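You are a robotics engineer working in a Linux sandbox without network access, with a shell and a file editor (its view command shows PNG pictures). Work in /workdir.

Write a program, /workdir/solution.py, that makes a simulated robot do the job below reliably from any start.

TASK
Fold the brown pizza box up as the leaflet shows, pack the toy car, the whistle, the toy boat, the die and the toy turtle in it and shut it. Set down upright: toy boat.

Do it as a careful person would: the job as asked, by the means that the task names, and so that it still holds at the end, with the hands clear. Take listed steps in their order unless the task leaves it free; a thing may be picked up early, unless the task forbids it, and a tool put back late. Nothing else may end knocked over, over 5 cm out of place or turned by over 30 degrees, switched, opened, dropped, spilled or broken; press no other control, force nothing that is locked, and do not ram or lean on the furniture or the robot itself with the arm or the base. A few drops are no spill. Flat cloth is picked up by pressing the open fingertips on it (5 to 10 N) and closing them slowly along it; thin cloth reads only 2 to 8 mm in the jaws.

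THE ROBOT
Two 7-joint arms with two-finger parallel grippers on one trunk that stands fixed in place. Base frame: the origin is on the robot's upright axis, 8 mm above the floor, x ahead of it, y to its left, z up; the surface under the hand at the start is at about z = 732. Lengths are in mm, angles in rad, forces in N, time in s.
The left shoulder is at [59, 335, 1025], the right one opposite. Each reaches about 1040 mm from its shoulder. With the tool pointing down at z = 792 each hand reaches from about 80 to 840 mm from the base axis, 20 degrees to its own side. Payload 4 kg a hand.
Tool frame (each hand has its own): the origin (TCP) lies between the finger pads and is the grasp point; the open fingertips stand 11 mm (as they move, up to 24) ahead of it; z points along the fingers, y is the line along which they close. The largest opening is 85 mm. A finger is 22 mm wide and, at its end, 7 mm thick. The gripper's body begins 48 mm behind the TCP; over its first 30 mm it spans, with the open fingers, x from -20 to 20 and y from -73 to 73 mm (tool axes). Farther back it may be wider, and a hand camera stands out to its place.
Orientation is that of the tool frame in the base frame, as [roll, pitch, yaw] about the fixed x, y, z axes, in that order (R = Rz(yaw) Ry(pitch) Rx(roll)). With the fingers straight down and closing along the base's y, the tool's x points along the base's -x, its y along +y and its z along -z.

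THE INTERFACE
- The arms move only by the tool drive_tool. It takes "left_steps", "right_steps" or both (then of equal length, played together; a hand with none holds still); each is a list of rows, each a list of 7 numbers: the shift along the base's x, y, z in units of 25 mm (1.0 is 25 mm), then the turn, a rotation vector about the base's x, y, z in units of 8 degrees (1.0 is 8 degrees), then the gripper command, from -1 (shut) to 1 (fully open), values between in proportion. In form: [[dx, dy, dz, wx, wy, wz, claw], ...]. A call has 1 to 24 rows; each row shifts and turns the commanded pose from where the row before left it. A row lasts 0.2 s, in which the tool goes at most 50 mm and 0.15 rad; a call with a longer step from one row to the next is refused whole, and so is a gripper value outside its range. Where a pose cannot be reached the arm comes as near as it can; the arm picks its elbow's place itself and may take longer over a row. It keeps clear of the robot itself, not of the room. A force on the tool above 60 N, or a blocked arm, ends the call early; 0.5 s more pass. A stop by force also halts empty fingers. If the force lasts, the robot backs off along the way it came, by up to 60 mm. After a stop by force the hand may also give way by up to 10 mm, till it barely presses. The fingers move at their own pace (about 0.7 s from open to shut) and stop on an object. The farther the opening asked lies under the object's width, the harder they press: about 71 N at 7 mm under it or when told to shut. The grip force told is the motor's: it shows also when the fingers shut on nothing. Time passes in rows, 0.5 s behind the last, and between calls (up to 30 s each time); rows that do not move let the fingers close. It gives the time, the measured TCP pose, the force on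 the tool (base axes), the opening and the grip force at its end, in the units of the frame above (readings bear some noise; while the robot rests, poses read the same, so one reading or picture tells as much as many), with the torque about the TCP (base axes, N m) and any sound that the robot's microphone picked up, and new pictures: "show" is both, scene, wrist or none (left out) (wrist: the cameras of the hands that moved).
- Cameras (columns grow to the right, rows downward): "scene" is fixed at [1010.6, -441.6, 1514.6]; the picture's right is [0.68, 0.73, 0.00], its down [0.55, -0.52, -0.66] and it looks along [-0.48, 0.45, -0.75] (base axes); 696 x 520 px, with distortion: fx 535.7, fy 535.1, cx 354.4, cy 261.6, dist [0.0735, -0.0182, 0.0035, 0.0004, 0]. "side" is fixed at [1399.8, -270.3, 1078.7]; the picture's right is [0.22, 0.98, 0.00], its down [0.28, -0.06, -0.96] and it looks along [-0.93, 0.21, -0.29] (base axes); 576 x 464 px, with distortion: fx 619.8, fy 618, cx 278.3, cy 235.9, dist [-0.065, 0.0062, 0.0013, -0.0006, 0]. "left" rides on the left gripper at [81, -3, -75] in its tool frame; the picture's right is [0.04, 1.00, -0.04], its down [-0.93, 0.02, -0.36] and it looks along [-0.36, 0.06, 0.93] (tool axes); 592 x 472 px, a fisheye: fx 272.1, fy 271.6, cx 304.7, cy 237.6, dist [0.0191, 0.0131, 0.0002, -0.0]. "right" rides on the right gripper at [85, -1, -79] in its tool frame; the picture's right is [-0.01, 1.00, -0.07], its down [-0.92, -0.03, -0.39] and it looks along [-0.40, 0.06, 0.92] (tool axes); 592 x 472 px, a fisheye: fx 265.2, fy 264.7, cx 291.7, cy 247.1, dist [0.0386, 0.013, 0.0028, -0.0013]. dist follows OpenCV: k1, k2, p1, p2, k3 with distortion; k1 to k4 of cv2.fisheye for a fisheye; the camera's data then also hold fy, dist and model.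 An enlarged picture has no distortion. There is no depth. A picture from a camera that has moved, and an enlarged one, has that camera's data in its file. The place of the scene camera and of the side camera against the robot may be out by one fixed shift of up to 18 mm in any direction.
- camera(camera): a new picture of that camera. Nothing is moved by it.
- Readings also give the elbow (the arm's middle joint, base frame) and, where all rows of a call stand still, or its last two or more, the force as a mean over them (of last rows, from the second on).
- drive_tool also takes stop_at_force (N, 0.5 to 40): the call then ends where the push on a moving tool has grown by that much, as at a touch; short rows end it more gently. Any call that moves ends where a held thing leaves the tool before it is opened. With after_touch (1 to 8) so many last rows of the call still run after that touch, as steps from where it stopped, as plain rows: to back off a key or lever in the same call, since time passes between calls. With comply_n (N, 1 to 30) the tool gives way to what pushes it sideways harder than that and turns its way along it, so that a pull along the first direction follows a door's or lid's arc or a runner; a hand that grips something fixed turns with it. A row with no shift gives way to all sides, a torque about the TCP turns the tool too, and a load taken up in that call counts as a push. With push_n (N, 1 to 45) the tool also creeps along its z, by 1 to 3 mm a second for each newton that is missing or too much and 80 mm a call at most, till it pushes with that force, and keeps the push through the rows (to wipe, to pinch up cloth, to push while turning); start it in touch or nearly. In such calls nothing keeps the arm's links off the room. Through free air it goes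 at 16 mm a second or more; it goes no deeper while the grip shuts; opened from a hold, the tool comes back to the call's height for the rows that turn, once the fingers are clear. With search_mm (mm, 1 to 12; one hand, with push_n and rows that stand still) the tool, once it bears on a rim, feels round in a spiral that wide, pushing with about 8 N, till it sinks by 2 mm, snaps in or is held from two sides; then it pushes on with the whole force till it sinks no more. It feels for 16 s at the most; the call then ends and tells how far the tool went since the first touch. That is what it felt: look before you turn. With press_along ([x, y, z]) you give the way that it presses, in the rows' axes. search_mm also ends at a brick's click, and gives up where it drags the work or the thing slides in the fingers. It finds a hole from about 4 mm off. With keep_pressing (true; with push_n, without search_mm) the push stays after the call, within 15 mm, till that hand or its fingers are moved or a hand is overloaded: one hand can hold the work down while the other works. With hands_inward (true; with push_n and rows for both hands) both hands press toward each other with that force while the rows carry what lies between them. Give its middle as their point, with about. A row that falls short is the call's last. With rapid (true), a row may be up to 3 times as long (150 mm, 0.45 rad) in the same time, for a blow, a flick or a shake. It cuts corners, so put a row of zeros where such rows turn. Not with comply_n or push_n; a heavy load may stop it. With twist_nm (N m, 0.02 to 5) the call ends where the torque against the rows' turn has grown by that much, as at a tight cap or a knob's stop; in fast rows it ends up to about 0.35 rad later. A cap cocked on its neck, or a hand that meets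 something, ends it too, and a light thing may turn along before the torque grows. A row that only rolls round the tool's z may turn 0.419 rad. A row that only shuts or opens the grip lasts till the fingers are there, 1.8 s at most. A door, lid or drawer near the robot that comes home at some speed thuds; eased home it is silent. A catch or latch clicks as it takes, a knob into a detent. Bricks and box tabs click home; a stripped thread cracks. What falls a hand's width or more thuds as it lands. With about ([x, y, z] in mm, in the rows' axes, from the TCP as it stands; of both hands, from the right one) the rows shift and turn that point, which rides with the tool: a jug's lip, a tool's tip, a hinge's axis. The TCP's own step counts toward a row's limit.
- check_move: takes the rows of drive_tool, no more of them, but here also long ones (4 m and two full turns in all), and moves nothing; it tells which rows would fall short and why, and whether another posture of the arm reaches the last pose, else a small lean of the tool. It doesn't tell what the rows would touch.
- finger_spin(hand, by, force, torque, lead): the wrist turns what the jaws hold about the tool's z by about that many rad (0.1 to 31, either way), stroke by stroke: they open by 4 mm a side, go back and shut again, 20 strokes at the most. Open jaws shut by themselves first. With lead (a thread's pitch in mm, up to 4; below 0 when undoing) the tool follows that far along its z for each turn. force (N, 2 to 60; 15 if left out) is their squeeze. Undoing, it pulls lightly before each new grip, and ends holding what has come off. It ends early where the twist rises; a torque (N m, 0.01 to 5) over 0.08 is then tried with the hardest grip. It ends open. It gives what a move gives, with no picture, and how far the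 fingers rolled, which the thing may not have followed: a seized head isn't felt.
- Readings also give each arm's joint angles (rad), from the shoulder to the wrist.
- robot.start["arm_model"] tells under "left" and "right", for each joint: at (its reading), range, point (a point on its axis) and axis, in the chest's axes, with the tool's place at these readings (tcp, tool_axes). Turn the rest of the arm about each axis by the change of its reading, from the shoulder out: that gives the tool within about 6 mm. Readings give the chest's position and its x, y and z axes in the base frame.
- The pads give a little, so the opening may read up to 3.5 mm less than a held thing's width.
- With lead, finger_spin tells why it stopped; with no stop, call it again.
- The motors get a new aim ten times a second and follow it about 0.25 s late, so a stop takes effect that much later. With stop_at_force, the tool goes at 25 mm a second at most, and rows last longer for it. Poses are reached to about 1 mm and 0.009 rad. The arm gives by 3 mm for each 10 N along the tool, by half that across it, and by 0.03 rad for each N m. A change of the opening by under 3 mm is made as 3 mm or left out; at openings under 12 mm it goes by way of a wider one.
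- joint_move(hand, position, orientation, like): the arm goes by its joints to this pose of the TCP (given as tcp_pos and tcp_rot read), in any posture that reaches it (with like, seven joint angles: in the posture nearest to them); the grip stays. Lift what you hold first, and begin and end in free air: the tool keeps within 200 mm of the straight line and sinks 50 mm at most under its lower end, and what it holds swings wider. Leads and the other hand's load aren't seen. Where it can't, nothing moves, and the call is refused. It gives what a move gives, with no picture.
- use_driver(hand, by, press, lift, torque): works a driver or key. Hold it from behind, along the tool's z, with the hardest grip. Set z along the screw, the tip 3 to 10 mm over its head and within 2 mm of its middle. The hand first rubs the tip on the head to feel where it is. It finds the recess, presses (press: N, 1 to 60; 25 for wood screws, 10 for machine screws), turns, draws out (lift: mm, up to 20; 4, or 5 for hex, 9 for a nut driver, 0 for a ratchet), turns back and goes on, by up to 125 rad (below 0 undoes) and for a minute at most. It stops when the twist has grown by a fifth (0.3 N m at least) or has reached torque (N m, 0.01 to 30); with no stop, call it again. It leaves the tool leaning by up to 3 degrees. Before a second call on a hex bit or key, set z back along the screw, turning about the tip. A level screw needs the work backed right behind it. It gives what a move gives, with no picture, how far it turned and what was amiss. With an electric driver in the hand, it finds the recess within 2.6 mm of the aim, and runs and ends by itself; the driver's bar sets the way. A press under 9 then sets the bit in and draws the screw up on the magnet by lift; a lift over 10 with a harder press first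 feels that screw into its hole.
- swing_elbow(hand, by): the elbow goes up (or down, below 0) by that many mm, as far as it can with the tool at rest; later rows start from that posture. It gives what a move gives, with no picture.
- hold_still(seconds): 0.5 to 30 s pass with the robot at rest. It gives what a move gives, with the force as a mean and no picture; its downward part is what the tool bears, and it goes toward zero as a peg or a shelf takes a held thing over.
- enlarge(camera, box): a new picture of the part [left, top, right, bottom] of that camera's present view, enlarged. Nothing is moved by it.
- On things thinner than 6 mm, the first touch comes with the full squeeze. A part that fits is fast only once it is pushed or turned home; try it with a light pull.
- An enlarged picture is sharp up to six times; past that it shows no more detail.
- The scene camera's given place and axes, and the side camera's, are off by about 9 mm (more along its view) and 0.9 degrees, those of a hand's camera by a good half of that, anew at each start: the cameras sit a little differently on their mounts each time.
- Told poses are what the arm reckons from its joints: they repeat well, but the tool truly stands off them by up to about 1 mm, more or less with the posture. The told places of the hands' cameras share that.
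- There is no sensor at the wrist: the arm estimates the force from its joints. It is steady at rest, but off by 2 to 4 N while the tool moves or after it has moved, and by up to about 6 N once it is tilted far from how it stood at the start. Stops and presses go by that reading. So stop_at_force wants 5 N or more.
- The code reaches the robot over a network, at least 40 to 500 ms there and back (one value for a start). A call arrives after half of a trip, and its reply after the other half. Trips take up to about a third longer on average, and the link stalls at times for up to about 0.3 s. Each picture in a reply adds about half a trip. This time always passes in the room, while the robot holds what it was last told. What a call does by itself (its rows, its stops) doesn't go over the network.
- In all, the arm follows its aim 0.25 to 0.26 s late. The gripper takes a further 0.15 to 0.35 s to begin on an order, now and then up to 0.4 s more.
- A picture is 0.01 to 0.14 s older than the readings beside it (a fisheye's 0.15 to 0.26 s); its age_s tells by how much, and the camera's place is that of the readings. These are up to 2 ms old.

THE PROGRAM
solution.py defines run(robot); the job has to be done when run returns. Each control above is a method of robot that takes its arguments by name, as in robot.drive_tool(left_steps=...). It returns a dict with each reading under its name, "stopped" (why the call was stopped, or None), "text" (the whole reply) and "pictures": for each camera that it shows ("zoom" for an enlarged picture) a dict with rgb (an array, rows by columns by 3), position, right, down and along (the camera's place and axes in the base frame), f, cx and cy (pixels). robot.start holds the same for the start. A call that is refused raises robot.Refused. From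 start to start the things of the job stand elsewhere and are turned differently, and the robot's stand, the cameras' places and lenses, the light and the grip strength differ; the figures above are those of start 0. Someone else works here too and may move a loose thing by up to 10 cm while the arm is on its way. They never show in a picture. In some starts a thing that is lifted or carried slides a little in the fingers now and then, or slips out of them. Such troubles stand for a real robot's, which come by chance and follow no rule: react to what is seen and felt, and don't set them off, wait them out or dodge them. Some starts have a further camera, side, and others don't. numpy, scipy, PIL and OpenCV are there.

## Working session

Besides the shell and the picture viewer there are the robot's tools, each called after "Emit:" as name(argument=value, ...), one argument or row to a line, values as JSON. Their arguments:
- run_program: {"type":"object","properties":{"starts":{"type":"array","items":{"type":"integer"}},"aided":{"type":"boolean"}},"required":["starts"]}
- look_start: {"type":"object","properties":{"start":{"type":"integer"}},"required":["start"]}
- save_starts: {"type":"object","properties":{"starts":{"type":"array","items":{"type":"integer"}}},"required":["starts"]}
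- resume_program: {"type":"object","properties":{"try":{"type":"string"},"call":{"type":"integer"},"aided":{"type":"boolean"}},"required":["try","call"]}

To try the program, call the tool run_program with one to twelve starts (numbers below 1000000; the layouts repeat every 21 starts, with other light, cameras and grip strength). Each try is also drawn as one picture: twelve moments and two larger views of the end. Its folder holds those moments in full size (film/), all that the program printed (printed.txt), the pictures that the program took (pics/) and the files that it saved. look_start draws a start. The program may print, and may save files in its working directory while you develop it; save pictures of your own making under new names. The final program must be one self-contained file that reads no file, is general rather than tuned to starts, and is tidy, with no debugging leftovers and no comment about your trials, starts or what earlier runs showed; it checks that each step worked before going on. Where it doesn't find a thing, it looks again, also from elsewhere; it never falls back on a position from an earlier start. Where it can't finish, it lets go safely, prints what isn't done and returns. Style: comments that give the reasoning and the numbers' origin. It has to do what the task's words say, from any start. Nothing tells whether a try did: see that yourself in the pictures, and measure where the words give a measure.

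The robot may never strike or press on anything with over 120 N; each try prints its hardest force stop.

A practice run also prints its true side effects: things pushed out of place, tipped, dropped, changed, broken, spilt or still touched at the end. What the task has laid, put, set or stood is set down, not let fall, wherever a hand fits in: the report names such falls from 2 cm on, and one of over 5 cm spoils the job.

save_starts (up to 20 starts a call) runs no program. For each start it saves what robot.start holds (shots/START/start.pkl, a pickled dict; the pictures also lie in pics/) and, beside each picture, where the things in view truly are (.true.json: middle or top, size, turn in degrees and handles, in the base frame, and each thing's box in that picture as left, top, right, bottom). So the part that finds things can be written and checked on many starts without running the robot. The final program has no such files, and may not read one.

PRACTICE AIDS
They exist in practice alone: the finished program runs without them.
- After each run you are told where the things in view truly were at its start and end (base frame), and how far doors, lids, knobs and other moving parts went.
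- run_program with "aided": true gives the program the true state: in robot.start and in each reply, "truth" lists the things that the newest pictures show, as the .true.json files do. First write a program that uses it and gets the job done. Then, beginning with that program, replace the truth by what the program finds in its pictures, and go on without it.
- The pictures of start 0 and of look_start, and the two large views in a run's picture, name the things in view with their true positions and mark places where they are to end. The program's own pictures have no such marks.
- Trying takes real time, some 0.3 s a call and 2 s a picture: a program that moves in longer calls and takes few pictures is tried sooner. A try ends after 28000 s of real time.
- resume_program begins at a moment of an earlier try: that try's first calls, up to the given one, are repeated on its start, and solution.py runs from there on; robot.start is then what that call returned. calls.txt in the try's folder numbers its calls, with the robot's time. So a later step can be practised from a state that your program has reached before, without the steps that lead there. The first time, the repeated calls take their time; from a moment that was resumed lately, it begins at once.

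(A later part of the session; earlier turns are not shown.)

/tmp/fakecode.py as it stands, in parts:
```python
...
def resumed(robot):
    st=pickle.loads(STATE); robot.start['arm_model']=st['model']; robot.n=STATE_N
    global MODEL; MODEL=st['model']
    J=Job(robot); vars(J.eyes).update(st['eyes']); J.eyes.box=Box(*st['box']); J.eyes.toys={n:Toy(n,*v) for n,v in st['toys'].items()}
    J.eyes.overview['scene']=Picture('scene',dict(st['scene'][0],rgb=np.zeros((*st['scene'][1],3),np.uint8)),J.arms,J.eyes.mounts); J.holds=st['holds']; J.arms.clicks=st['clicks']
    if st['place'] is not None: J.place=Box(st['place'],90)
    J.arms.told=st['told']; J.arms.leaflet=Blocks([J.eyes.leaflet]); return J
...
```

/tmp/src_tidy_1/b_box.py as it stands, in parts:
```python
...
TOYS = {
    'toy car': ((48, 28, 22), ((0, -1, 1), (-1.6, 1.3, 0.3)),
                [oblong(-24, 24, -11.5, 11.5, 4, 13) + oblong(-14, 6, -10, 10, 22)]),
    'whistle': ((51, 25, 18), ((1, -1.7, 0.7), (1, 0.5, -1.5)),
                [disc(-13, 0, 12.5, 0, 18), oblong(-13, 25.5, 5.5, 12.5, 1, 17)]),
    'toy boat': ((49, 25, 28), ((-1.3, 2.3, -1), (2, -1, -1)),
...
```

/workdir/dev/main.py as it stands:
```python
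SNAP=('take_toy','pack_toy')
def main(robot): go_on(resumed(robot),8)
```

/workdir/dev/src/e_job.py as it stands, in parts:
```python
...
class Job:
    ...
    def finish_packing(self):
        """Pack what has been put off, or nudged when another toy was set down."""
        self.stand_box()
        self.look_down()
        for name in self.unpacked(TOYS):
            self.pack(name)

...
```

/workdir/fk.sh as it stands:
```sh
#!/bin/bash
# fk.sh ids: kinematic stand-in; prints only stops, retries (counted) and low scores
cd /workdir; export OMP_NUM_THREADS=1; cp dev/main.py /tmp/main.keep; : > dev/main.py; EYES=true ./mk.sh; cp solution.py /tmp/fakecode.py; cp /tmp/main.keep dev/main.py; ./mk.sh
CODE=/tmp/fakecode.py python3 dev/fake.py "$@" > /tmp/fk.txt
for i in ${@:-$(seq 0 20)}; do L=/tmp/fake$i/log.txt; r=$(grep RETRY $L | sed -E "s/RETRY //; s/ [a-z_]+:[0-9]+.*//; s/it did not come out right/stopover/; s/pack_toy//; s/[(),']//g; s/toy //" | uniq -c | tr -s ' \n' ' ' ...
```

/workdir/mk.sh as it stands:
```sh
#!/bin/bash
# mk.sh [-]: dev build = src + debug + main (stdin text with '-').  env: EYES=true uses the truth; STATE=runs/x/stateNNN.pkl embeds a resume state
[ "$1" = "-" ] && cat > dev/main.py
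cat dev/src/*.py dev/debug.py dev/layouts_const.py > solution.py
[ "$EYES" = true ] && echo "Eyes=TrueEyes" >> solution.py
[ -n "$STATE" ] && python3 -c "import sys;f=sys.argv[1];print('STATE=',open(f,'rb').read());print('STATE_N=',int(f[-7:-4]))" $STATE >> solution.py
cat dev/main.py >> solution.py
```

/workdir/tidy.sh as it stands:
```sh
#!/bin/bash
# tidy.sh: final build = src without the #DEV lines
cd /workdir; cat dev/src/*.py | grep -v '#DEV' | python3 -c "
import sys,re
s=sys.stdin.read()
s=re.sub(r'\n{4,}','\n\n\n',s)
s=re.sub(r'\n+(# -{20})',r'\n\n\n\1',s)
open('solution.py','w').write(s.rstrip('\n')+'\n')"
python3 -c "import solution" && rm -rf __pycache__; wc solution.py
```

```bash
cd /workdir && tail -8 runs/070*/solution.py | cut -c1-160; ls -d runs/068* runs/069* runs/070*; tail -6 runs/069*/solution.py | cut -c1-160; grep -h "drag_clear" runs/069*/log.txt runs/070*/log.txt | cut -c1-110; (time ./fk.sh) 2>&1 | tail -8
```

```text
STATE= b'\x80\x04\x95(\x11\x00\x00\x00\x00\x00\x00}\x94(\x8c\x04eyes\x94}\x94(\x8c\x06mounts\x94}\x94(\x8c\x05scene\x94\x8c\x16numpy._core.multiarray\x94\x8c\x0
STATE_N= 656
def main(robot):
    J=resumed(robot); J.eyes.tumbled=set(TOYS); J.finish_packing(); A=J.arms
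    J.park('left'); J.park('right'); q=A.joints('right'); w=vec(0,0,0,0,np.pi*np.sign(q[4]),2*q[5],0); log('FLIP',q)
    for part in np.linspace(1/9,1,9):
        A.told['right']=*A.chains['right'].forward(q-part*w)[:2],0; A.change_posture('right',q-part*w); log('FLIP',A.joints('right'),A.tip('right'))
    J.park('right'); log('FLIP back',A.joints('right'),A.tip('right'))
runs/068_start2024
runs/069_start2024
runs/070_start2024
    Arms.follow=follow
LAYOUTS={(591.0, -122.0): {'toy car': {'centre': [408.0, 23.0], 'yaw': -171.0}, 'whistle': {'centre': [519.0, 70.0], 'yaw': 77.0}, 'toy boat': {'centre': [868.0
STATE= b'\x80\x04\x95(\x11\x00\x00\x00\x00\x00\x00}\x94(\x8c\x04eyes\x94}\x94(\x8c\x06mounts\x94}\x94(\x8c\x05scene\x94\x8c\x16numpy._core.multiarray\x94\x8c\x0
STATE_N= 656
def main(robot):
    J=resumed(robot); J.eyes.tumbled=set(TOYS); go_on(J,10)
  [672] drag_clear<take_toy r [ 37.8 -48.3  87.2] err [ 0.6 -1.8 -0.8] F [-0.3  0.1 -0.6] oF [1. 0. 0.] g 0.0 
   plan drag_clear<take_toy right score 20 rank 1 rows 24 swing 0 cpu 0.0
  [673] drag_clear<take_toy r [ 36.8 -48.3  35.4] err [-0.4 -1.9 -0.6] F [0.4 0.6 0. ] oF [ 1. -0.  0.] g 0.0 
  [674] drag_clear<take_toy r [ 15.5 -42.6  86.7] err [-0.4 -1.7 -1.3] F [ 0.6  0.3 -1.2] oF [1. 0. 1.] g 0.0 
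  [690] drag_clear<take_toy r [ 37.3 -49.1  88.3] err [ 1.2 -3.5  0.3] F [-0.3 -0.   0.9] oF [ 1. -1.  1.] g 0
   plan drag_clear<take_toy right score 20 rank 1 rows 23 swing 0 cpu 0.1
  [691] drag_clear<take_toy r [ 36.6 -49.6  36.7] err [ 0.5 -4.   0.7] F [-0.2  0.7  0.1] oF [ 1. -2.  1.] g 0
  [692] drag_clear<take_toy r [ 16.9 -40.   89. ] err [ 0.8 -3.7  1. ] F [-0.2  0.3 -1.6] oF [ 1. -2.  1.] g 0
  [672] hold_front<drag_clear l [ 51.8 -79.2  80.2] err [-0.2 -1.2  0.2] F [-0.5  0.7  4.3] oF [ 1. -1.  1.] g
   plan hold_front<drag_clear left score 20 rank 1 rows 12 swing 0 cpu 0.0
  [677] hold_front<drag_clear l [ 49.7 -79.5  29.2] err [ 0.5 -1.  -0.8] F [-1.8 -0.6  3.3] oF [ 1. -1.  1.] g
  [680] drag_clear<take_toy r [ 37.7 -47.1  92.4] err [-0.  -0.3 -0.6] F [1.6 0.4 2.4] oF [-1. -0.  4.] g 0.0 
   plan drag_clear<take_toy right score -4 rank 59 rows 6 swing 1 cpu 4.8
  [681] drag_clear<take_toy r [ 37.8 -47.4  40.7] err [ 0.1 -0.6 -0.3] F [1.8 2.1 1.2] oF [-1.  0.  3.] g 0.0 
  [682] drag_clear<take_toy r [ 37.5 -25.   92.5] err [-0.2 -0.2 -0.5] F [1.6 0.6 0.2] oF [-1. -1.  3.] g 0.0 


real	1m12.870s
user	2m19.103s
sys	0m0.322s
```

```bash
cd /workdir && STATE=runs/068_start2024/state656.pkl ./mk.sh - <<'E'
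def main(robot):
    J=resumed(robot); J.eyes.tumbled=set(TOYS); J.finish_packing()
E
python3 -c "import solution"
```

```text
(no output)
```

Emit:
resume_program(
  try="068_start2024",
  call=656,
  aided=true,
)

```text
start 2024: the program ran to its end; ended at 1196 s after 43 calls; force stops 0; side effects: none; picture: runs/078_start2024/film.png
truly, at the start (base frame, mm): brown pizza box middle [544.0, -66.0, 742.0], turned 106.0 degrees; toy car middle [341.0, 80.0, 752.0], turned -85.0 degrees; brown pizza box inside top [543.0, -67.0, 744.0], turned 106.0 degrees; whistle middle [834.0, -15.0, 750.0], turned 14.0 degrees; toy boat middle [738.0, 101.0, 754.0], turned -169.0 degrees; die middle [765.0, -60.0, 752.0], turned 90.0 degrees; toy turtle middle [505.0, 74.0, 751.0], turned -162.0 degrees; brown pizza box left back ear middle [476.0, -193.0, 742.0], turned to 0.0 degrees (shut 90.0, open 0.0); brown pizza box left side middle [573.0, -164.0, 742.0], turned to 0.0 degrees (shut 90.0, open 0.0); brown pizza box back wall middle [446.0, -95.0, 742.0], turned to -0.0 degrees (shut 90.0, open 0.0); brown pizza box left lid wing middle [377.0, -212.0, 742.0], turned to 0.0 degrees (shut 90.0, open 0.0); brown pizza box left front ear middle [673.0, -135.0, 742.0], turned to -0.0 degrees (shut 90.0, open 0.0); box leaflet middle [646.0, 258.0, 873.0], turned 5.0 degrees; brown pizza box lid middle [353.0, -123.0, 742.0], turned to -0.0 degrees (shut 90.0, open 0.0); brown pizza box front wall middle [643.0, -37.0, 742.0], turned to -0.0 degrees (shut 90.0, open 0.0); brown pizza box right back ear middle [418.0, 3.0, 742.0], turned to 0.0 degrees (shut 90.0, open 0.0)
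truly, at the end (base frame, mm): brown pizza box middle [593.0, -93.0, 742.0], turned 89.0 degrees; toy car middle [624.0, -136.0, 758.0], turned 179.0 degrees; brown pizza box inside top [592.0, -93.0, 744.0], turned 89.0 degrees; whistle middle [553.0, -50.0, 755.0], turned 0.0 degrees; toy boat middle [617.0, -55.0, 757.0], turned -89.0 degrees; die middle [589.0, -95.0, 755.0], turned 89.0 degrees; toy turtle middle [549.0, -120.0, 754.0], turned 178.0 degrees; brown pizza box left lid wing middle [426.0, -166.0, 829.0], turned to 96.2 degrees (shut 90.0, open 0.0); box leaflet middle [646.0, 258.0, 873.0], turned 5.0 degrees; brown pizza box lid flap middle [363.0, -90.0, 879.0], turned to 63.5 degrees (shut 90.0, open 0.0); brown pizza box left back ear middle [514.0, -150.0, 763.0], turned to 89.9 degrees (shut 90.0, open 0.0); folded orange t-shirt middle [459.0, 472.0, 772.0], turned 96.0 degrees; brown pizza box right lid wing middle [428.0, -15.0, 829.0], turned to 96.4 degrees (shut 90.0, open 0.0); brown pizza box left side middle [592.0, -175.0, 763.0], turned to 88.6 degrees (shut 90.0, open 0.0); brown pizza box lid middle [420.0, -90.0, 815.0], turned to -0.7 degrees (shut 90.0, open 0.0); folded orange t-shirt middle [450.0, 467.0, 751.0], turned 94.0 degrees
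truly, parts that move: brown pizza box left back ear turns from 90 (shut) to 0 (open) degrees: 0 at the start, -27.8 to 158.1 on the way, 89.9 at the end; brown pizza box left side turns from 90 (shut) to 0 (open) degrees: 0 at the start, 0 to 145.9 on the way, 88.6 at the end; brown pizza box back wall turns from 90 (shut) to 0 (open) degrees: -0 at the start, -1.7 to 40.8 on the way, 38.9 at the end; brown pizza box left lid wing turns from 90 (shut) to 0 (open) degrees: 0 at the start, 0 to 162.9 on the way, 96.2 at the end; brown pizza box left front ear turns from 90 (shut) to 0 (open) degrees: -0 at the start, -27.8 to 151.1 on the way, 89.5 at the end; brown pizza box lid turns from 90 (shut) to 0 (open) degrees: -0 at the start, -1.3 to 7 on the way, -0.7 at the end; brown pizza box front wall turns from 90 (shut) to 0 (open) degrees: -0 at the start, -0 to 90.6 on the way, 89.4 at the end; brown pizza box right back ear turns from 90 (shut) to 0 (open) degrees: 0 at the start, -14 to 156.8 on the way, 89.7 at the end
```

```bash
cd /workdir && grep -v "hover<park" runs/078_start2024/log.txt | sed -E 's/box\[.*//; s/oF \[[^]]*\] //; s/ +/ /g' | cut -c1-170 | head -50; diff -r /tmp/src_tidy_1 dev/src
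```

```text
 [658] hover<look_down r [ 43.7 -1.6 228.6] err [-1.3 -1.8 -1.4] F [ 0.1 0.6 -1. ] g 0.0 
 plan hover<look_down right score 20 rank 1 rows 1 swing 0 cpu 0.0
LOOK 662 1123s cpu1 [592.4 -95.4 740.3] 89.2 ag[55.] err[ 0.4 -1.4] -0.8 ba=38 
TOYS 666 1127s cpu8 car[ 625. -137.] 180 r90 err[ 2. -0.] 1 t90 stle[553. -51.] 0 r-90 err[ 1. -0.] -1 t90 boat[639. -57.] 268 r-90 err[-1. -2.] -5 t90 die[588. -96.] 84 
 packed toy car [52.8 64.4]
 packed whistle [53. 58.4]
 packed toy boat [63.9 68. ]
 packed die [13.7 15.1]
 packed toy turtle [42.8 58.9]
TOYS 670 1138s cpu1 boat[639. -56.] 272 r-90 err[-1. -1.] -1 t90 s0.82 
 plan grasp boat right inf score 20 cpu 0
 plan FAILED take_toy<pack_toy right the right hand has no clear way
 [672] hold_front<drag_clear l [ 52.9 -78.9 79.3] err [ 0.9 -0.9 -0.7] F [-0.6 0.5 2.8] g 35.9 
 plan hold_front<drag_clear left score 20 rank 1 rows 12 swing 0 cpu 0.0
LOOK 676 1149s cpu1 [592.4 -94.4 740.3] 89.6 ag[54.] err[ 0.4 -0.4] -0.4 ba=38/40 
 [677] hold_front<drag_clear l [ 50.7 -79.4 29.6] err [ 0.1 -1. -0.4] F [0. 0. 3.9] g 35.9 
 [678] pinch<hold_front l [ 50.7 -80.3 30.4] err [ 0.1 -1.9 0.4] F [-1.4 0.8 5.1] g 9.7 
 [680] drag_clear<take_toy r [ 48.9 -42.6 92.5] err [-0.1 -0.1 -0.6] F [1.3 0.8 0.2] g 0.0 
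 plan drag_clear<take_toy right score -4 rank 59 rows 6 swing 1 cpu 4.4
 [681] drag_clear<take_toy r [ 48.9 -42.5 41.2] err [-0.1 -0. 0.2] F [ 2.1 0.9 -0.5] g 0.0 
 [682] drag_clear<take_toy r [ 49. -20.4 92.7] err [ 0.1 0.1 -0.4] F [ 1.9 1.4 -0.6] g 0.0 
 [683] draw_back<let_go l [ 51.2 -79.5 29.4] err [ 0.6 -1.1 -0.6] F [-1.4 0.5 3.4] g 21.3 
 [684] draw_back<let_go l [ 96.5 -79.5 83.1] err [ 0.9 -0.9 -0.5] F [-1.1 0.3 3.8] g 21.3 
RETRY pack_toy ('toy boat',) the right hand has no clear way pack_toy:2028 > take_toy:2008
 [685] draw_back<clear_hands l [141.3 -80.4 137.2] err [ 0.8 -1.4 -0. ] F [-1.5 1.2 5.4] g 21.3 
LOOK 691 1183s cpu1 [593.1 -93.2 740.3] 89.3 ag[53.] err[ 0.1 -0.2] 0.3 ba=41 
TOYS 695 1187s cpu5 boat[618. -57.] 276 err[ 1. -2.] 5 t0 s0.90 
 packed toy boat [62.7 46.8]
diff -r /tmp/src_tidy_1/e_job.py dev/src/e_job.py
504c504,505
<         # twice that, which seats them fully and makes the rim square.
---
>         # twice that, which seats them fully and makes the rim square. Held so, the rim's crease
>         # relaxes, and does not draw the tabs up again.
505a507
>         arms.wait(30)
746,748c748,751
<         it within reach, the toy is taken askew, by its ends, or with a little lean to the side. A
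<         hold with which it cannot be set down in the box counts as 40 degrees more of lean. Holds
<         that right a capsized boat come before all others, and lean about as far as they will after."""
---
>         it within reach, the toy is taken askew, by its ends, or with a lean to the side, as long as
>         that lifts one finger by less than 13 mm: the lowest toy is 18 high. A hold with which it
>         cannot be set down in the box counts as 40 degrees more of lean. Holds that right a capsized
>         boat come before all others, and lean about as far as they will after."""
754c757
<                                     (1, 0), (0, 7, 14), (0, 1), (1, -1))
---
>                                     (1, 0), (0, 7, 14, 21, 28), (0, 1), (1, -1))
771c774
<             if self.arms.fits(hand, [above, astride], things) and (
---
>             if width * abs(axes[2, 1]) < 13 and self.arms.fits(hand, [above, astride], things) and (
829c832
<             if abs(free[1][2, 1]) < 0.3 and self.arms.fits(hand, [shifted(free, 62 * Z), free], things):
---
>             if abs(free[1][2, 1]) < 0.5 and self.arms.fits(hand, [shifted(free, 62 * Z), free], things):
856c859,860
<             low = top + pull * aside + Z * (abs(axes[2, :2]) @ (FINGER, 3))
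---
>             # The fingers' lowest corner goes on the toy's middle: on its edge, it would squeeze it away.
>             low = top + pull * aside + axes[:, :2] @ (np.sign(axes[2, :2].round(1)) * (FINGER, 3))
```

```bash
cd /workdir && : > dev/main.py && ./tidy.sh && cp solution.py /tmp/solution_tidy_3.py; grep -nE "log\(|DEV|open\(|pickle|truth" solution.py; awk 'length>120' solution.py | wc -l
```

```text
  2196  14322 113474 solution.py
662:        self.logs = cv2.GaussianBlur(np.log(data['rgb'].astype(np.float32) + 20), (0, 0), 0.8)
0
```

Emit:
run_program(
  starts=[6300,6301,6304,6306,6307,6309,6310,6312,6316,6317,6318,6321],
)

```text
start 6300: the program ran to its end; ended at 826 s after 514 calls; force stops 0; side effects: none; picture: runs/079_start6300/film.png
truly, at the start (base frame, mm): brown pizza box middle [591.0, -122.0, 734.0], turned -78.0 degrees; toy car middle [408.0, 23.0, 744.0], turned -171.0 degrees; brown pizza box inside top [593.0, -121.0, 735.0], turned -78.0 degrees; whistle middle [519.0, 70.0, 741.0], turned 77.0 degrees; toy boat middle [868.0, 29.0, 747.0], turned -173.0 degrees; die middle [858.0, 90.0, 744.0], turned -82.0 degrees; toy turtle middle [662.0, 74.0, 742.0], turned 25.0 degrees; box leaflet middle [669.0, 223.0, 865.0], turned -2.0 degrees; brown pizza box right front ear middle [510.0, -242.0, 734.0], turned to -0.0 degrees (shut 90.0, open 0.0); brown pizza box wall top middle [468.0, -147.0, 734.0], turned to 0.0 degrees (shut 90.0, open 0.0); brown pizza box inner wall middle [445.0, -152.0, 734.0], turned to 0.0 degrees (shut 90.0, open 0.0); brown pizza box front wall middle [491.0, -142.0, 734.0], turned to -0.0 degrees (shut 90.0, open 0.0); brown pizza box right side middle [612.0, -222.0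, 734.0], turned to 0.0 degrees (shut 90.0, open 0.0); brown pizza box left side middle [571.0, -22.0, 734.0], turned to 0.0 degrees (shut 90.0, open 0.0); folded orange t-shirt middle [537.0, 466.0, 763.0], turned 89.0 degrees; brown pizza box left front ear middle [469.0, -43.0, 734.0], turned to -0.0 degrees (shut 90.0, open 0.0)
truly, at the end (base frame, mm): brown pizza box middle [582.0, -136.0, 734.0], turned 90.0 degrees; toy car middle [532.0, -97.0, 747.0], turned 180.0 degrees; brown pizza box inside top [580.0, -136.0, 735.0], turned 90.0 degrees; whistle middle [610.0, -97.0, 744.0], turned -2.0 degrees; toy boat middle [534.0, -177.0, 750.0], turned 91.0 degrees; die middle [584.0, -132.0, 747.0], turned -91.0 degrees; toy turtle middle [610.0, -182.0, 745.0], turned -93.0 degrees; brown pizza box left back ear middle [503.0, -193.0, 754.0], turned to 89.3 degrees (shut 90.0, open 0.0); box leaflet middle [669.0, 223.0, 865.0], turned -2.0 degrees; brown pizza box left side middle [581.0, -217.0, 754.0], turned to 89.6 degrees (shut 90.0, open 0.0); brown pizza box left lid wing middle [576.0, -212.0, 757.0], turned to 91.7 degrees (shut 90.0, open 0.0); brown pizza box back wall middle [499.0, -135.0, 754.0], turned to 87.0 degrees (shut 90.0, open 0.0); folded orange t-shirt middle [537.0, 466.0, 763.0], turned 89.0 degrees; brown pizza box lid middle [575.0, -136.0, 773.0], turned to 94.6 degrees (shut 90.0, open 0.0); brown pizza box left front ear middle [660.0, -192.0, 754.0], turned to 89.5 degrees (shut 90.0, open 0.0); folded orange t-shirt middle [527.0, 462.0, 742.0], turned 87.0 degrees
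truly, parts that move: brown pizza box right front ear turns from 90 (shut) to 0 (open) degrees: -0 at the start, -24.8 to 149.1 on the way, 89.5 at the end; brown pizza box wall top turns from 90 (shut) to 0 (open) degrees: 0 at the start, 0 to 93.4 on the way, 85 at the end; brown pizza box inner wall turns from 90 (shut) to 0 (open) degrees: 0 at the start, 0 to 108.8 on the way, 94 at the end; brown pizza box front wall turns from 90 (shut) to 0 (open) degrees: -0 at the start, -0 to 90.8 on the way, 89.3 at the end; brown pizza box right side turns from 90 (shut) to 0 (open) degrees: 0 at the start, 0 to 144.8 on the way, 89.5 at the end; brown pizza box left side turns from 90 (shut) to 0 (open) degrees: 0 at the start, 0 to 141.6 on the way, 89.6 at the end; brown pizza box left front ear turns from 90 (shut) to 0 (open) degrees: -0 at the start, -15.9 to 151.7 on the way, 89.5 at the end; brown pizza box right back ear turns from 90 (shut) to 0 (open) degrees: 0 at the start, -24.8 to 159.2 on the way, 89.3 at the end

start 6301: the program ran to its end; ended at 1063 s after 632 calls; force stops 0; side effects: none; picture: runs/079_start6301/film.png
truly, at the start (base frame, mm): brown pizza box middle [538.0, -72.0, 748.0], turned -111.0 degrees; toy car middle [664.0, 43.0, 758.0], turned 165.0 degrees; brown pizza box inside top [540.0, -72.0, 749.0], turned -111.0 degrees; whistle middle [367.0, 55.0, 755.0], turned 166.0 degrees; toy boat middle [355.0, 112.0, 760.0], turned -177.0 degrees; die middle [607.0, 76.0, 759.0], turned 44.0 degrees; toy turtle middle [847.0, 12.0, 757.0], turned -64.0 degrees; box leaflet middle [621.0, 252.0, 879.0], turned -6.0 degrees; brown pizza box right side middle [502.0, -167.0, 748.0], turned to 0.0 degrees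 (shut 90.0, open 0.0); brown pizza box right back ear middle [597.0, -203.0, 748.0], turned to 0.0 degrees (shut 90.0, open 0.0); brown pizza box right front ear middle [405.0, -130.0, 748.0], turned to -0.0 degrees (shut 90.0, open 0.0); brown pizza box back wall middle [634.0, -108.0, 748.0], turned to -0.0 degrees (shut 90.0, open 0.0); brown pizza box front wall middle [443.0, -35.0, 748.0], turned to -0.0 degrees (shut 90.0, open 0.0); brown pizza box wall top middle [420.0, -27.0, 748.0], turned to 0.0 degrees (shut 90.0, open 0.0); brown pizza box right lid wing middle [694.0, -230.0, 748.0], turned to 0.0 degrees (shut 90.0, open 0.0); brown pizza box left front ear middle [477.0, 61.0, 748.0], turned to -0.0 degrees (shut 90.0, open 0.0)
truly, at the end (base frame, mm): brown pizza box middle [597.0, -96.0, 748.0], turned 90.0 degrees; toy car middle [556.0, -134.0, 761.0], turned -179.0 degrees; brown pizza box inside top [596.0, -96.0, 749.0], turned 90.0 degrees; whistle middle [556.0, -55.0, 758.0], turned -180.0 degrees; toy boat middle [629.0, -136.0, 763.0], turned -179.0 degrees; die middle [590.0, -99.0, 762.0], turned 0.0 degrees; toy turtle middle [630.0, -67.0, 760.0], turned 178.0 degrees; box leaflet middle [621.0, 252.0, 879.0], turned -6.0 degrees; brown pizza box left back ear middle [519.0, -155.0, 768.0], turned to 89.3 degrees (shut 90.0, open 0.0); brown pizza box left lid wing middle [593.0, -174.0, 772.0], turned to 88.9 degrees (shut 90.0, open 0.0); brown pizza box left side middle [598.0, -178.0, 769.0], turned to 89.8 degrees (shut 90.0, open 0.0); folded orange t-shirt middle [511.0, 501.0, 778.0], turned 85.0 degrees; brown pizza box back wall middle [515.0, -97.0, 769.0], turned to 87.0 degrees (shut 90.0, open 0.0); folded orange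 t-shirt middle [501.0, 498.0, 756.0], turned 82.0 degrees; brown pizza box lid middle [590.0, -96.0, 787.0], turned to 94.2 degrees (shut 90.0, open 0.0); brown pizza box left front ear middle [676.0, -152.0, 769.0], turned to 89.5 degrees (shut 90.0, open 0.0)
truly, parts that move: brown pizza box right side turns from 90 (shut) to 0 (open) degrees: 0 at the start, 0 to 138.3 on the way, 89.7 at the end; brown pizza box right back ear turns from 90 (shut) to 0 (open) degrees: 0 at the start, -8.4 to 154.7 on the way, 89.3 at the end; brown pizza box right front ear turns from 90 (shut) to 0 (open) degrees: -0 at the start, -8.4 to 150.2 on the way, 89.5 at the end; brown pizza box back wall turns from 90 (shut) to 0 (open) degrees: -0 at the start, -1.9 to 89.6 on the way, 87 at the end; brown pizza box front wall turns from 90 (shut) to 0 (open) degrees: -0 at the start, -0 to 90.8 on the way, 89.3 at the end; brown pizza box wall top turns from 90 (shut) to 0 (open) degrees: 0 at the start, 0 to 98.4 on the way, 87.4 at the end; brown pizza box right lid wing turns from 90 (shut) to 0 (open) degrees: 0 at the start, 0 to 156.8 on the way, 92.2 at the end; brown pizza box left front ear turns from 90 (shut) to 0 (open) degrees: -0 at the start, -23.7 to 154.4 on the way, 89.5 at the end

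start 6304: the program ran to its end; ended at 860 s after 517 calls; force stops 0; side effects: none; picture: runs/079_start6304/film.png
truly, at the start (base frame, mm): brown pizza box middle [497.0, -71.0, 739.0], turned -97.0 degrees; toy car middle [589.0, 90.0, 748.0], turned 165.0 degrees; brown pizza box inside top [499.0, -72.0, 740.0], turned -97.0 degrees; whistle middle [313.0, 39.0, 746.0], turned -73.0 degrees; toy boat middle [353.0, 104.0, 752.0], turned -30.0 degrees; die middle [763.0, 38.0, 749.0], turned 178.0 degrees; toy turtle middle [698.0, 61.0, 747.0], turned -39.0 degrees; box leaflet middle [565.0, 253.0, 870.0], turned -1.0 degrees; folded orange t-shirt middle [442.0, 486.0, 768.0], turned 90.0 degrees; brown pizza box right side middle [485.0, -173.0, 739.0], turned to 0.0 degrees (shut 90.0, open 0.0); brown pizza box right front ear middle [382.0, -160.0, 739.0], turned to -0.0 degrees (shut 90.0, open 0.0); brown pizza box front wall middle [396.0, -59.0, 739.0], turned to -0.0 degrees (shut 90.0, open 0.0); brown pizza box wall top middle [372.0, -57.0, 739.0], turned to 0.0 degrees (shut 90.0, open 0.0); folded orange t-shirt middle [432.0, 482.0, 747.0], turned 88.0 degrees; brown pizza box inner wall middle [349.0, -54.0, 739.0], turned to 0.0 degrees (shut 90.0, open 0.0); orange t-shirt middle [699.0, 497.0, 759.0], its own corners (two of the hem, then the upper outer ends) [[749.0, 520.0, 740.0], [695.0, 491.0, 739.0], [667.0, 559.0, 738.0], [741.0, 382.0, 739.0]], the middle of its top edge [653.0, 463.0, 739.0], 22% lying open
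truly, at the end (base frame, mm): brown pizza box middle [595.0, -81.0, 739.0], turned 91.0 degrees; toy car middle [549.0, -43.0, 751.0], turned -179.0 degrees; brown pizza box inside top [593.0, -81.0, 740.0], turned 91.0 degrees; whistle middle [624.0, -42.0, 749.0], turned 0.0 degrees; toy boat middle [551.0, -121.0, 755.0], turned -180.0 degrees; die middle [581.0, -82.0, 752.0], turned 91.0 degrees; toy turtle middle [630.0, -118.0, 750.0], turned 2.0 degrees; box leaflet middle [565.0, 253.0, 870.0], turned -1.0 degrees; brown pizza box left back ear middle [517.0, -140.0, 759.0], turned to 89.3 degrees (shut 90.0, open 0.0); folded orange t-shirt middle [442.0, 486.0, 768.0], turned 90.0 degrees; brown pizza box left lid wing middle [591.0, -158.0, 761.0], turned to 89.4 degrees (shut 90.0, open 0.0); brown pizza box left side middle [596.0, -163.0, 759.0], turned to 89.9 degrees (shut 90.0, open 0.0); folded orange t-shirt middle [432.0, 482.0, 747.0], turned 88.0 degrees; brown pizza box back wall middle [512.0, -82.0, 759.0], turned to 87.0 degrees (shut 90.0, open 0.0); brown pizza box lid middle [588.0, -81.0, 777.0], turned to 94.9 degrees (shut 90.0, open 0.0); brown pizza box left front ear middle [674.0, -136.0, 759.0], turned to 89.5 degrees (shut 90.0, open 0.0)
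truly, parts that move: brown pizza box right side turns from 90 (shut) to 0 (open) degrees: 0 at the start, 0 to 143.9 on the way, 89.7 at the end; brown pizza box right front ear turns from 90 (shut) to 0 (open) degrees: -0 at the start, -22.4 to 152.1 on the way, 89.5 at the end; brown pizza box front wall turns from 90 (shut) to 0 (open) degrees: -0 at the start, -0 to 90.8 on the way, 89.3 at the end; brown pizza box wall top turns from 90 (shut) to 0 (open) degrees: 0 at the start, 0 to 94.5 on the way, 84.8 at the end; brown pizza box inner wall turns from 90 (shut) to 0 (open) degrees: 0 at the start, 0 to 109.2 on the way, 94.1 at the end; brown pizza box right back ear turns from 90 (shut) to 0 (open) degrees: 0 at the start, -22.4 to 158.8 on the way, 89.3 at the end; brown pizza box back wall turns from 90 (shut) to 0 (open) degrees: -0 at the start, -1.3 to 90.6 on the way, 87 at the end; brown pizza box left side turns from 90 (shut) to 0 (open) degrees: 0 at the start, 0 to 142 on the way, 89.9 at the end

start 6306: the program ran to its end; ended at 854 s after 531 calls; force stops 0; side effects: none; picture: runs/079_start6306/film.png
truly, at the start (base frame, mm): brown pizza box middle [553.0, -32.0, 741.0], turned -96.0 degrees; toy car middle [743.0, 159.0, 751.0], turned -97.0 degrees; brown pizza box inside top [555.0, -32.0, 743.0], turned -96.0 degrees; whistle middle [924.0, 171.0, 748.0], turned -22.0 degrees; toy boat middle [390.0, 113.0, 754.0], turned 6.0 degrees; die middle [507.0, 138.0, 751.0], turned -115.0 degrees; toy turtle middle [839.0, 164.0, 749.0], turned 120.0 degrees; box leaflet middle [660.0, 323.0, 872.0], turned 5.0 degrees; brown pizza box left front ear middle [459.0, 80.0, 741.0], turned to -0.0 degrees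 (shut 90.0, open 0.0); brown pizza box right front ear middle [440.0, -123.0, 741.0], turned to -0.0 degrees (shut 90.0, open 0.0); brown pizza box left side middle [563.0, 70.0, 741.0], turned to 0.0 degrees (shut 90.0, open 0.0); brown pizza box front wall middle [451.0, -22.0, 741.0], turned to -0.0 degrees (shut 90.0, open 0.0); brown pizza box wall top middle [427.0, -20.0, 741.0], turned to 0.0 degrees (shut 90.0, open 0.0); brown pizza box right side middle [543.0, -134.0, 741.0], turned to 0.0 degrees (shut 90.0, open 0.0); brown pizza box inner wall middle [404.0, -18.0, 741.0], turned to 0.0 degrees (shut 90.0, open 0.0); brown pizza box left back ear middle [664.0, 60.0, 741.0], turned to 0.0 degrees (shut 90.0, open 0.0)
truly, at the end (base frame, mm): brown pizza box middle [578.0, -37.0, 741.0], turned 90.0 degrees; toy car middle [536.0, 4.0, 754.0], turned 0.0 degrees; brown pizza box inside top [577.0, -37.0, 743.0], turned 90.0 degrees; whistle middle [533.0, -75.0, 751.0], turned -90.0 degrees; toy boat middle [621.0, 4.0, 757.0], turned 90.0 degrees; die middle [572.0, -30.0, 754.0], turned -90.0 degrees; toy turtle middle [615.0, -63.0, 752.0], turned 163.0 degrees; box leaflet middle [660.0, 323.0, 872.0], turned 5.0 degrees; brown pizza box left back ear middle [500.0, -94.0, 762.0], turned to 89.3 degrees (shut 90.0, open 0.0); brown pizza box left side middle [578.0, -118.0, 762.0], turned to 89.7 degrees (shut 90.0, open 0.0); brown pizza box left lid wing middle [573.0, -111.0, 765.0], turned to 101.4 degrees (shut 90.0, open 0.0); folded orange t-shirt middle [501.0, 550.0, 771.0], turned 96.0 degrees; folded orange t-shirt middle [492.0, 545.0, 750.0], turned 93.0 degrees; brown pizza box back wall middle [496.0, -36.0, 762.0], turned to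 87.1 degrees (shut 90.0, open 0.0); brown pizza box lid middle [571.0, -37.0, 780.0], turned to 94.4 degrees (shut 90.0, open 0.0); brown pizza box left front ear middle [656.0, -93.0, 762.0], turned to 89.5 degrees (shut 90.0, open 0.0)
truly, parts that move: brown pizza box left front ear turns from 90 (shut) to 0 (open) degrees: -0 at the start, -20.4 to 151 on the way, 89.5 at the end; brown pizza box right front ear turns from 90 (shut) to 0 (open) degrees: -0 at the start, -24.6 to 151.5 on the way, 89.5 at the end; brown pizza box left side turns from 90 (shut) to 0 (open) degrees: 0 at the start, 0 to 143.2 on the way, 89.7 at the end; brown pizza box front wall turns from 90 (shut) to 0 (open) degrees: -0 at the start, -0 to 90.8 on the way, 89.3 at the end; brown pizza box wall top turns from 90 (shut) to 0 (open) degrees: 0 at the start, 0 to 94.1 on the way, 85.5 at the end; brown pizza box right side turns from 90 (shut) to 0 (open) degrees: 0 at the start, 0 to 144.7 on the way, 89.6 at the end; brown pizza box inner wall turns from 90 (shut) to 0 (open) degrees: 0 at the start, 0 to 109 on the way, 93.5 at the end; brown pizza box left back ear turns from 90 (shut) to 0 (open) degrees: 0 at the start, -20.4 to 158.9 on the way, 89.3 at the end

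start 6307: the program ran to its end; ended at 932 s after 546 calls; force stops 0; side effects: none; picture: runs/079_start6307/film.png
truly, at the start (base frame, mm): brown pizza box middle [536.0, -118.0, 735.0], turned 89.0 degrees; toy car middle [539.0, 28.0, 744.0], turned -7.0 degrees; brown pizza box inside top [534.0, -118.0, 736.0], turned 89.0 degrees; whistle middle [324.0, 18.0, 742.0], turned -63.0 degrees; toy boat middle [410.0, 49.0, 746.0], turned 158.0 degrees; die middle [618.0, 20.0, 745.0], turned -96.0 degrees; toy turtle middle [841.0, -7.0, 742.0], turned -39.0 degrees; brown pizza box left side middle [534.0, -220.0, 735.0], turned to 0.0 degrees (shut 90.0, open 0.0); brown pizza box left back ear middle [433.0, -218.0, 735.0], turned to 0.0 degrees (shut 90.0, open 0.0); brown pizza box back wall middle [434.0, -116.0, 735.0], turned to -0.0 degrees (shut 90.0, open 0.0); brown pizza box left front ear middle [638.0, -222.0, 735.0], turned to -0.0 degrees (shut 90.0, open 0.0); brown pizza box left lid wing middle [333.0, -207.0, 735.0], turned to 0.0 degrees (shut 90.0, open 0.0); brown pizza box front wall middle [638.0, -120.0, 735.0], turned to -0.0 degrees (shut 90.0, open 0.0); brown pizza box lid middle [337.0, -115.0, 735.0], turned to 0.0 degrees (shut 90.0, open 0.0); brown pizza box wall top middle [662.0, -120.0, 735.0], turned to 0.0 degrees (shut 90.0, open 0.0); brown pizza box right side middle [538.0, -16.0, 735.0], turned to 0.0 degrees (shut 90.0, open 0.0)
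truly, at the end (base frame, mm): brown pizza box middle [577.0, -132.0, 735.0], turned 90.0 degrees; toy car middle [535.0, -93.0, 747.0], turned 0.0 degrees; brown pizza box inside top [575.0, -132.0, 736.0], turned 90.0 degrees; whistle middle [607.0, -92.0, 745.0], turned -1.0 degrees; toy boat middle [535.0, -175.0, 749.0], turned 180.0 degrees; die middle [574.0, -129.0, 748.0], turned -90.0 degrees; toy turtle middle [613.0, -174.0, 745.0], turned -94.0 degrees; box leaflet middle [617.0, 192.0, 866.0], turned -3.0 degrees; brown pizza box left back ear middle [498.0, -190.0, 755.0], turned to 89.3 degrees (shut 90.0, open 0.0); brown pizza box left lid wing middle [571.0, -209.0, 758.0], turned to 88.7 degrees (shut 90.0, open 0.0); brown pizza box left side middle [576.0, -214.0, 755.0], turned to 89.4 degrees (shut 90.0, open 0.0); folded orange t-shirt middle [490.0, 439.0, 764.0], turned 88.0 degrees; folded orange t-shirt middle [480.0, 435.0, 743.0], turned 86.0 degrees; brown pizza box back wall middle [494.0, -132.0, 755.0], turned to 87.0 degrees (shut 90.0, open 0.0); brown pizza box lid middle [570.0, -132.0, 773.0], turned to 94.7 degrees (shut 90.0, open 0.0); brown pizza box left front ear middle [655.0, -189.0, 755.0], turned to 89.5 degrees (shut 90.0, open 0.0)
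truly, parts that move: brown pizza box left side turns from 90 (shut) to 0 (open) degrees: 0 at the start, 0 to 142.8 on the way, 89.4 at the end; brown pizza box left back ear turns from 90 (shut) to 0 (open) degrees: 0 at the start, -19.2 to 158.3 on the way, 89.3 at the end; brown pizza box back wall turns from 90 (shut) to 0 (open) degrees: -0 at the start, -1.6 to 90.6 on the way, 87 at the end; brown pizza box left front ear turns from 90 (shut) to 0 (open) degrees: -0 at the start, -19.3 to 151.5 on the way, 89.5 at the end; brown pizza box left lid wing turns from 90 (shut) to 0 (open) degrees: 0 at the start, 0 to 151.8 on the way, 88.7 at the end; brown pizza box front wall turns from 90 (shut) to 0 (open) degrees: -0 at the start, -0 to 90.6 on the way, 89.3 at the end; brown pizza box lid turns from 90 (shut) to 0 (open) degrees: 0 at the start, -0.2 to 94.7 on the way, 94.7 at the end; brown pizza box wall top turns from 90 (shut) to 0 (open) degrees: 0 at the start, 0 to 91 on the way, 84.2 at the end

start 6309: the program ran to its end; ended at 636 s after 356 calls; force stops 0; side effects: none; picture: runs/079_start6309/film.png
truly, at the start (base frame, mm): brown pizza box middle [548.0, -139.0, 739.0], turned -84.0 degrees; toy car middle [450.0, 31.0, 747.0], turned 111.0 degrees; brown pizza box inside top [550.0, -139.0, 740.0], turned -84.0 degrees; whistle middle [377.0, -18.0, 746.0], turned -125.0 degrees; toy boat middle [692.0, 43.0, 750.0], turned -147.0 degrees; die middle [863.0, 49.0, 749.0], turned -60.0 degrees; toy turtle middle [889.0, -131.0, 747.0], turned -10.0 degrees; box leaflet middle [603.0, 185.0, 870.0], turned 3.0 degrees; brown pizza box right front ear middle [455.0, -251.0, 739.0], turned to -0.0 degrees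 (shut 90.0, open 0.0); brown pizza box right side middle [558.0, -241.0, 739.0], turned to 0.0 degrees (shut 90.0, open 0.0); brown pizza box front wall middle [446.0, -149.0, 739.0], turned to -0.0 degrees (shut 90.0, open 0.0); brown pizza box wall top middle [423.0, -152.0, 739.0], turned to 0.0 degrees (shut 90.0, open 0.0); brown pizza box inner wall middle [399.0, -154.0, 739.0], turned to 0.0 degrees (shut 90.0, open 0.0); brown pizza box left side middle [538.0, -37.0, 739.0], turned to 0.0 degrees (shut 90.0, open 0.0); brown pizza box right back ear middle [659.0, -230.0, 739.0], turned to 0.0 degrees (shut 90.0, open 0.0); brown pizza box back wall middle [650.0, -129.0, 739.0], turned to -0.0 degrees (shut 90.0, open 0.0)
truly, at the end (base frame, mm): brown pizza box middle [577.0, -150.0, 739.0], turned 90.0 degrees; toy car middle [533.0, -113.0, 750.0], turned 179.0 degrees; brown pizza box inside top [575.0, -150.0, 740.0], turned 90.0 degrees; whistle middle [330.0, -56.0, 746.0], turned -123.0 degrees; toy boat middle [692.0, 43.0, 750.0], turned -147.0 degrees; die middle [863.0, 49.0, 749.0], turned -60.0 degrees; toy turtle middle [889.0, -131.0, 747.0], turned -10.0 degrees; brown pizza box right lid wing middle [415.0, -74.0, 829.0], turned to 94.2 degrees (shut 90.0, open 0.0); brown pizza box lid flap middle [353.0, -150.0, 882.0], turned to 63.0 degrees (shut 90.0, open 0.0); brown pizza box lid middle [407.0, -150.0, 816.0], turned to 0.0 degrees (shut 90.0, open 0.0); brown pizza box right back ear middle [499.0, -92.0, 759.0], turned to 90.9 degrees (shut 90.0, open 0.0); brown pizza box back wall middle [480.0, -150.0, 752.0], turned to 41.0 degrees (shut 90.0, open 0.0); brown pizza box left lid wing middle [415.0, -227.0, 829.0], turned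 to 90.7 degrees (shut 90.0, open 0.0); brown pizza box right side middle [577.0, -69.0, 759.0], turned to 89.7 degrees (shut 90.0, open 0.0); brown pizza box left back ear middle [499.0, -208.0, 759.0], turned to 90.2 degrees (shut 90.0, open 0.0); box leaflet middle [603.0, 185.0, 870.0], turned 3.0 degrees
truly, parts that move: brown pizza box right front ear turns from 90 (shut) to 0 (open) degrees: -0 at the start, -27.9 to 153.3 on the way, 89.5 at the end; brown pizza box right side turns from 90 (shut) to 0 (open) degrees: 0 at the start, 0 to 146.2 on the way, 89.7 at the end; brown pizza box front wall turns from 90 (shut) to 0 (open) degrees: -0 at the start, -0 to 90.8 on the way, 89.3 at the end; brown pizza box wall top turns from 90 (shut) to 0 (open) degrees: 0 at the start, 0 to 94.5 on the way, 86.2 at the end; brown pizza box inner wall turns from 90 (shut) to 0 (open) degrees: 0 at the start, 0 to 109.9 on the way, 92.8 at the end; brown pizza box left side turns from 90 (shut) to 0 (open) degrees: 0 at the start, 0 to 144.5 on the way, 89.8 at the end; brown pizza box right back ear turns from 90 (shut) to 0 (open) degrees: 0 at the start, -27.9 to 158.5 on the way, 90.9 at the end; brown pizza box back wall turns from 90 (shut) to 0 (open) degrees: -0 at the start, -1.3 to 41.2 on the way, 41 at the end
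Stopped, as the left hand has no clear way. Not done: packing the whistle; packing the toy boat; packing the die; packing the toy turtle; getting every toy into the box; shutting the lid

start 6310: the program ran to its end; ended at 950 s after 521 calls; force stops 0; side effects: none; picture: runs/079_start6310/film.png
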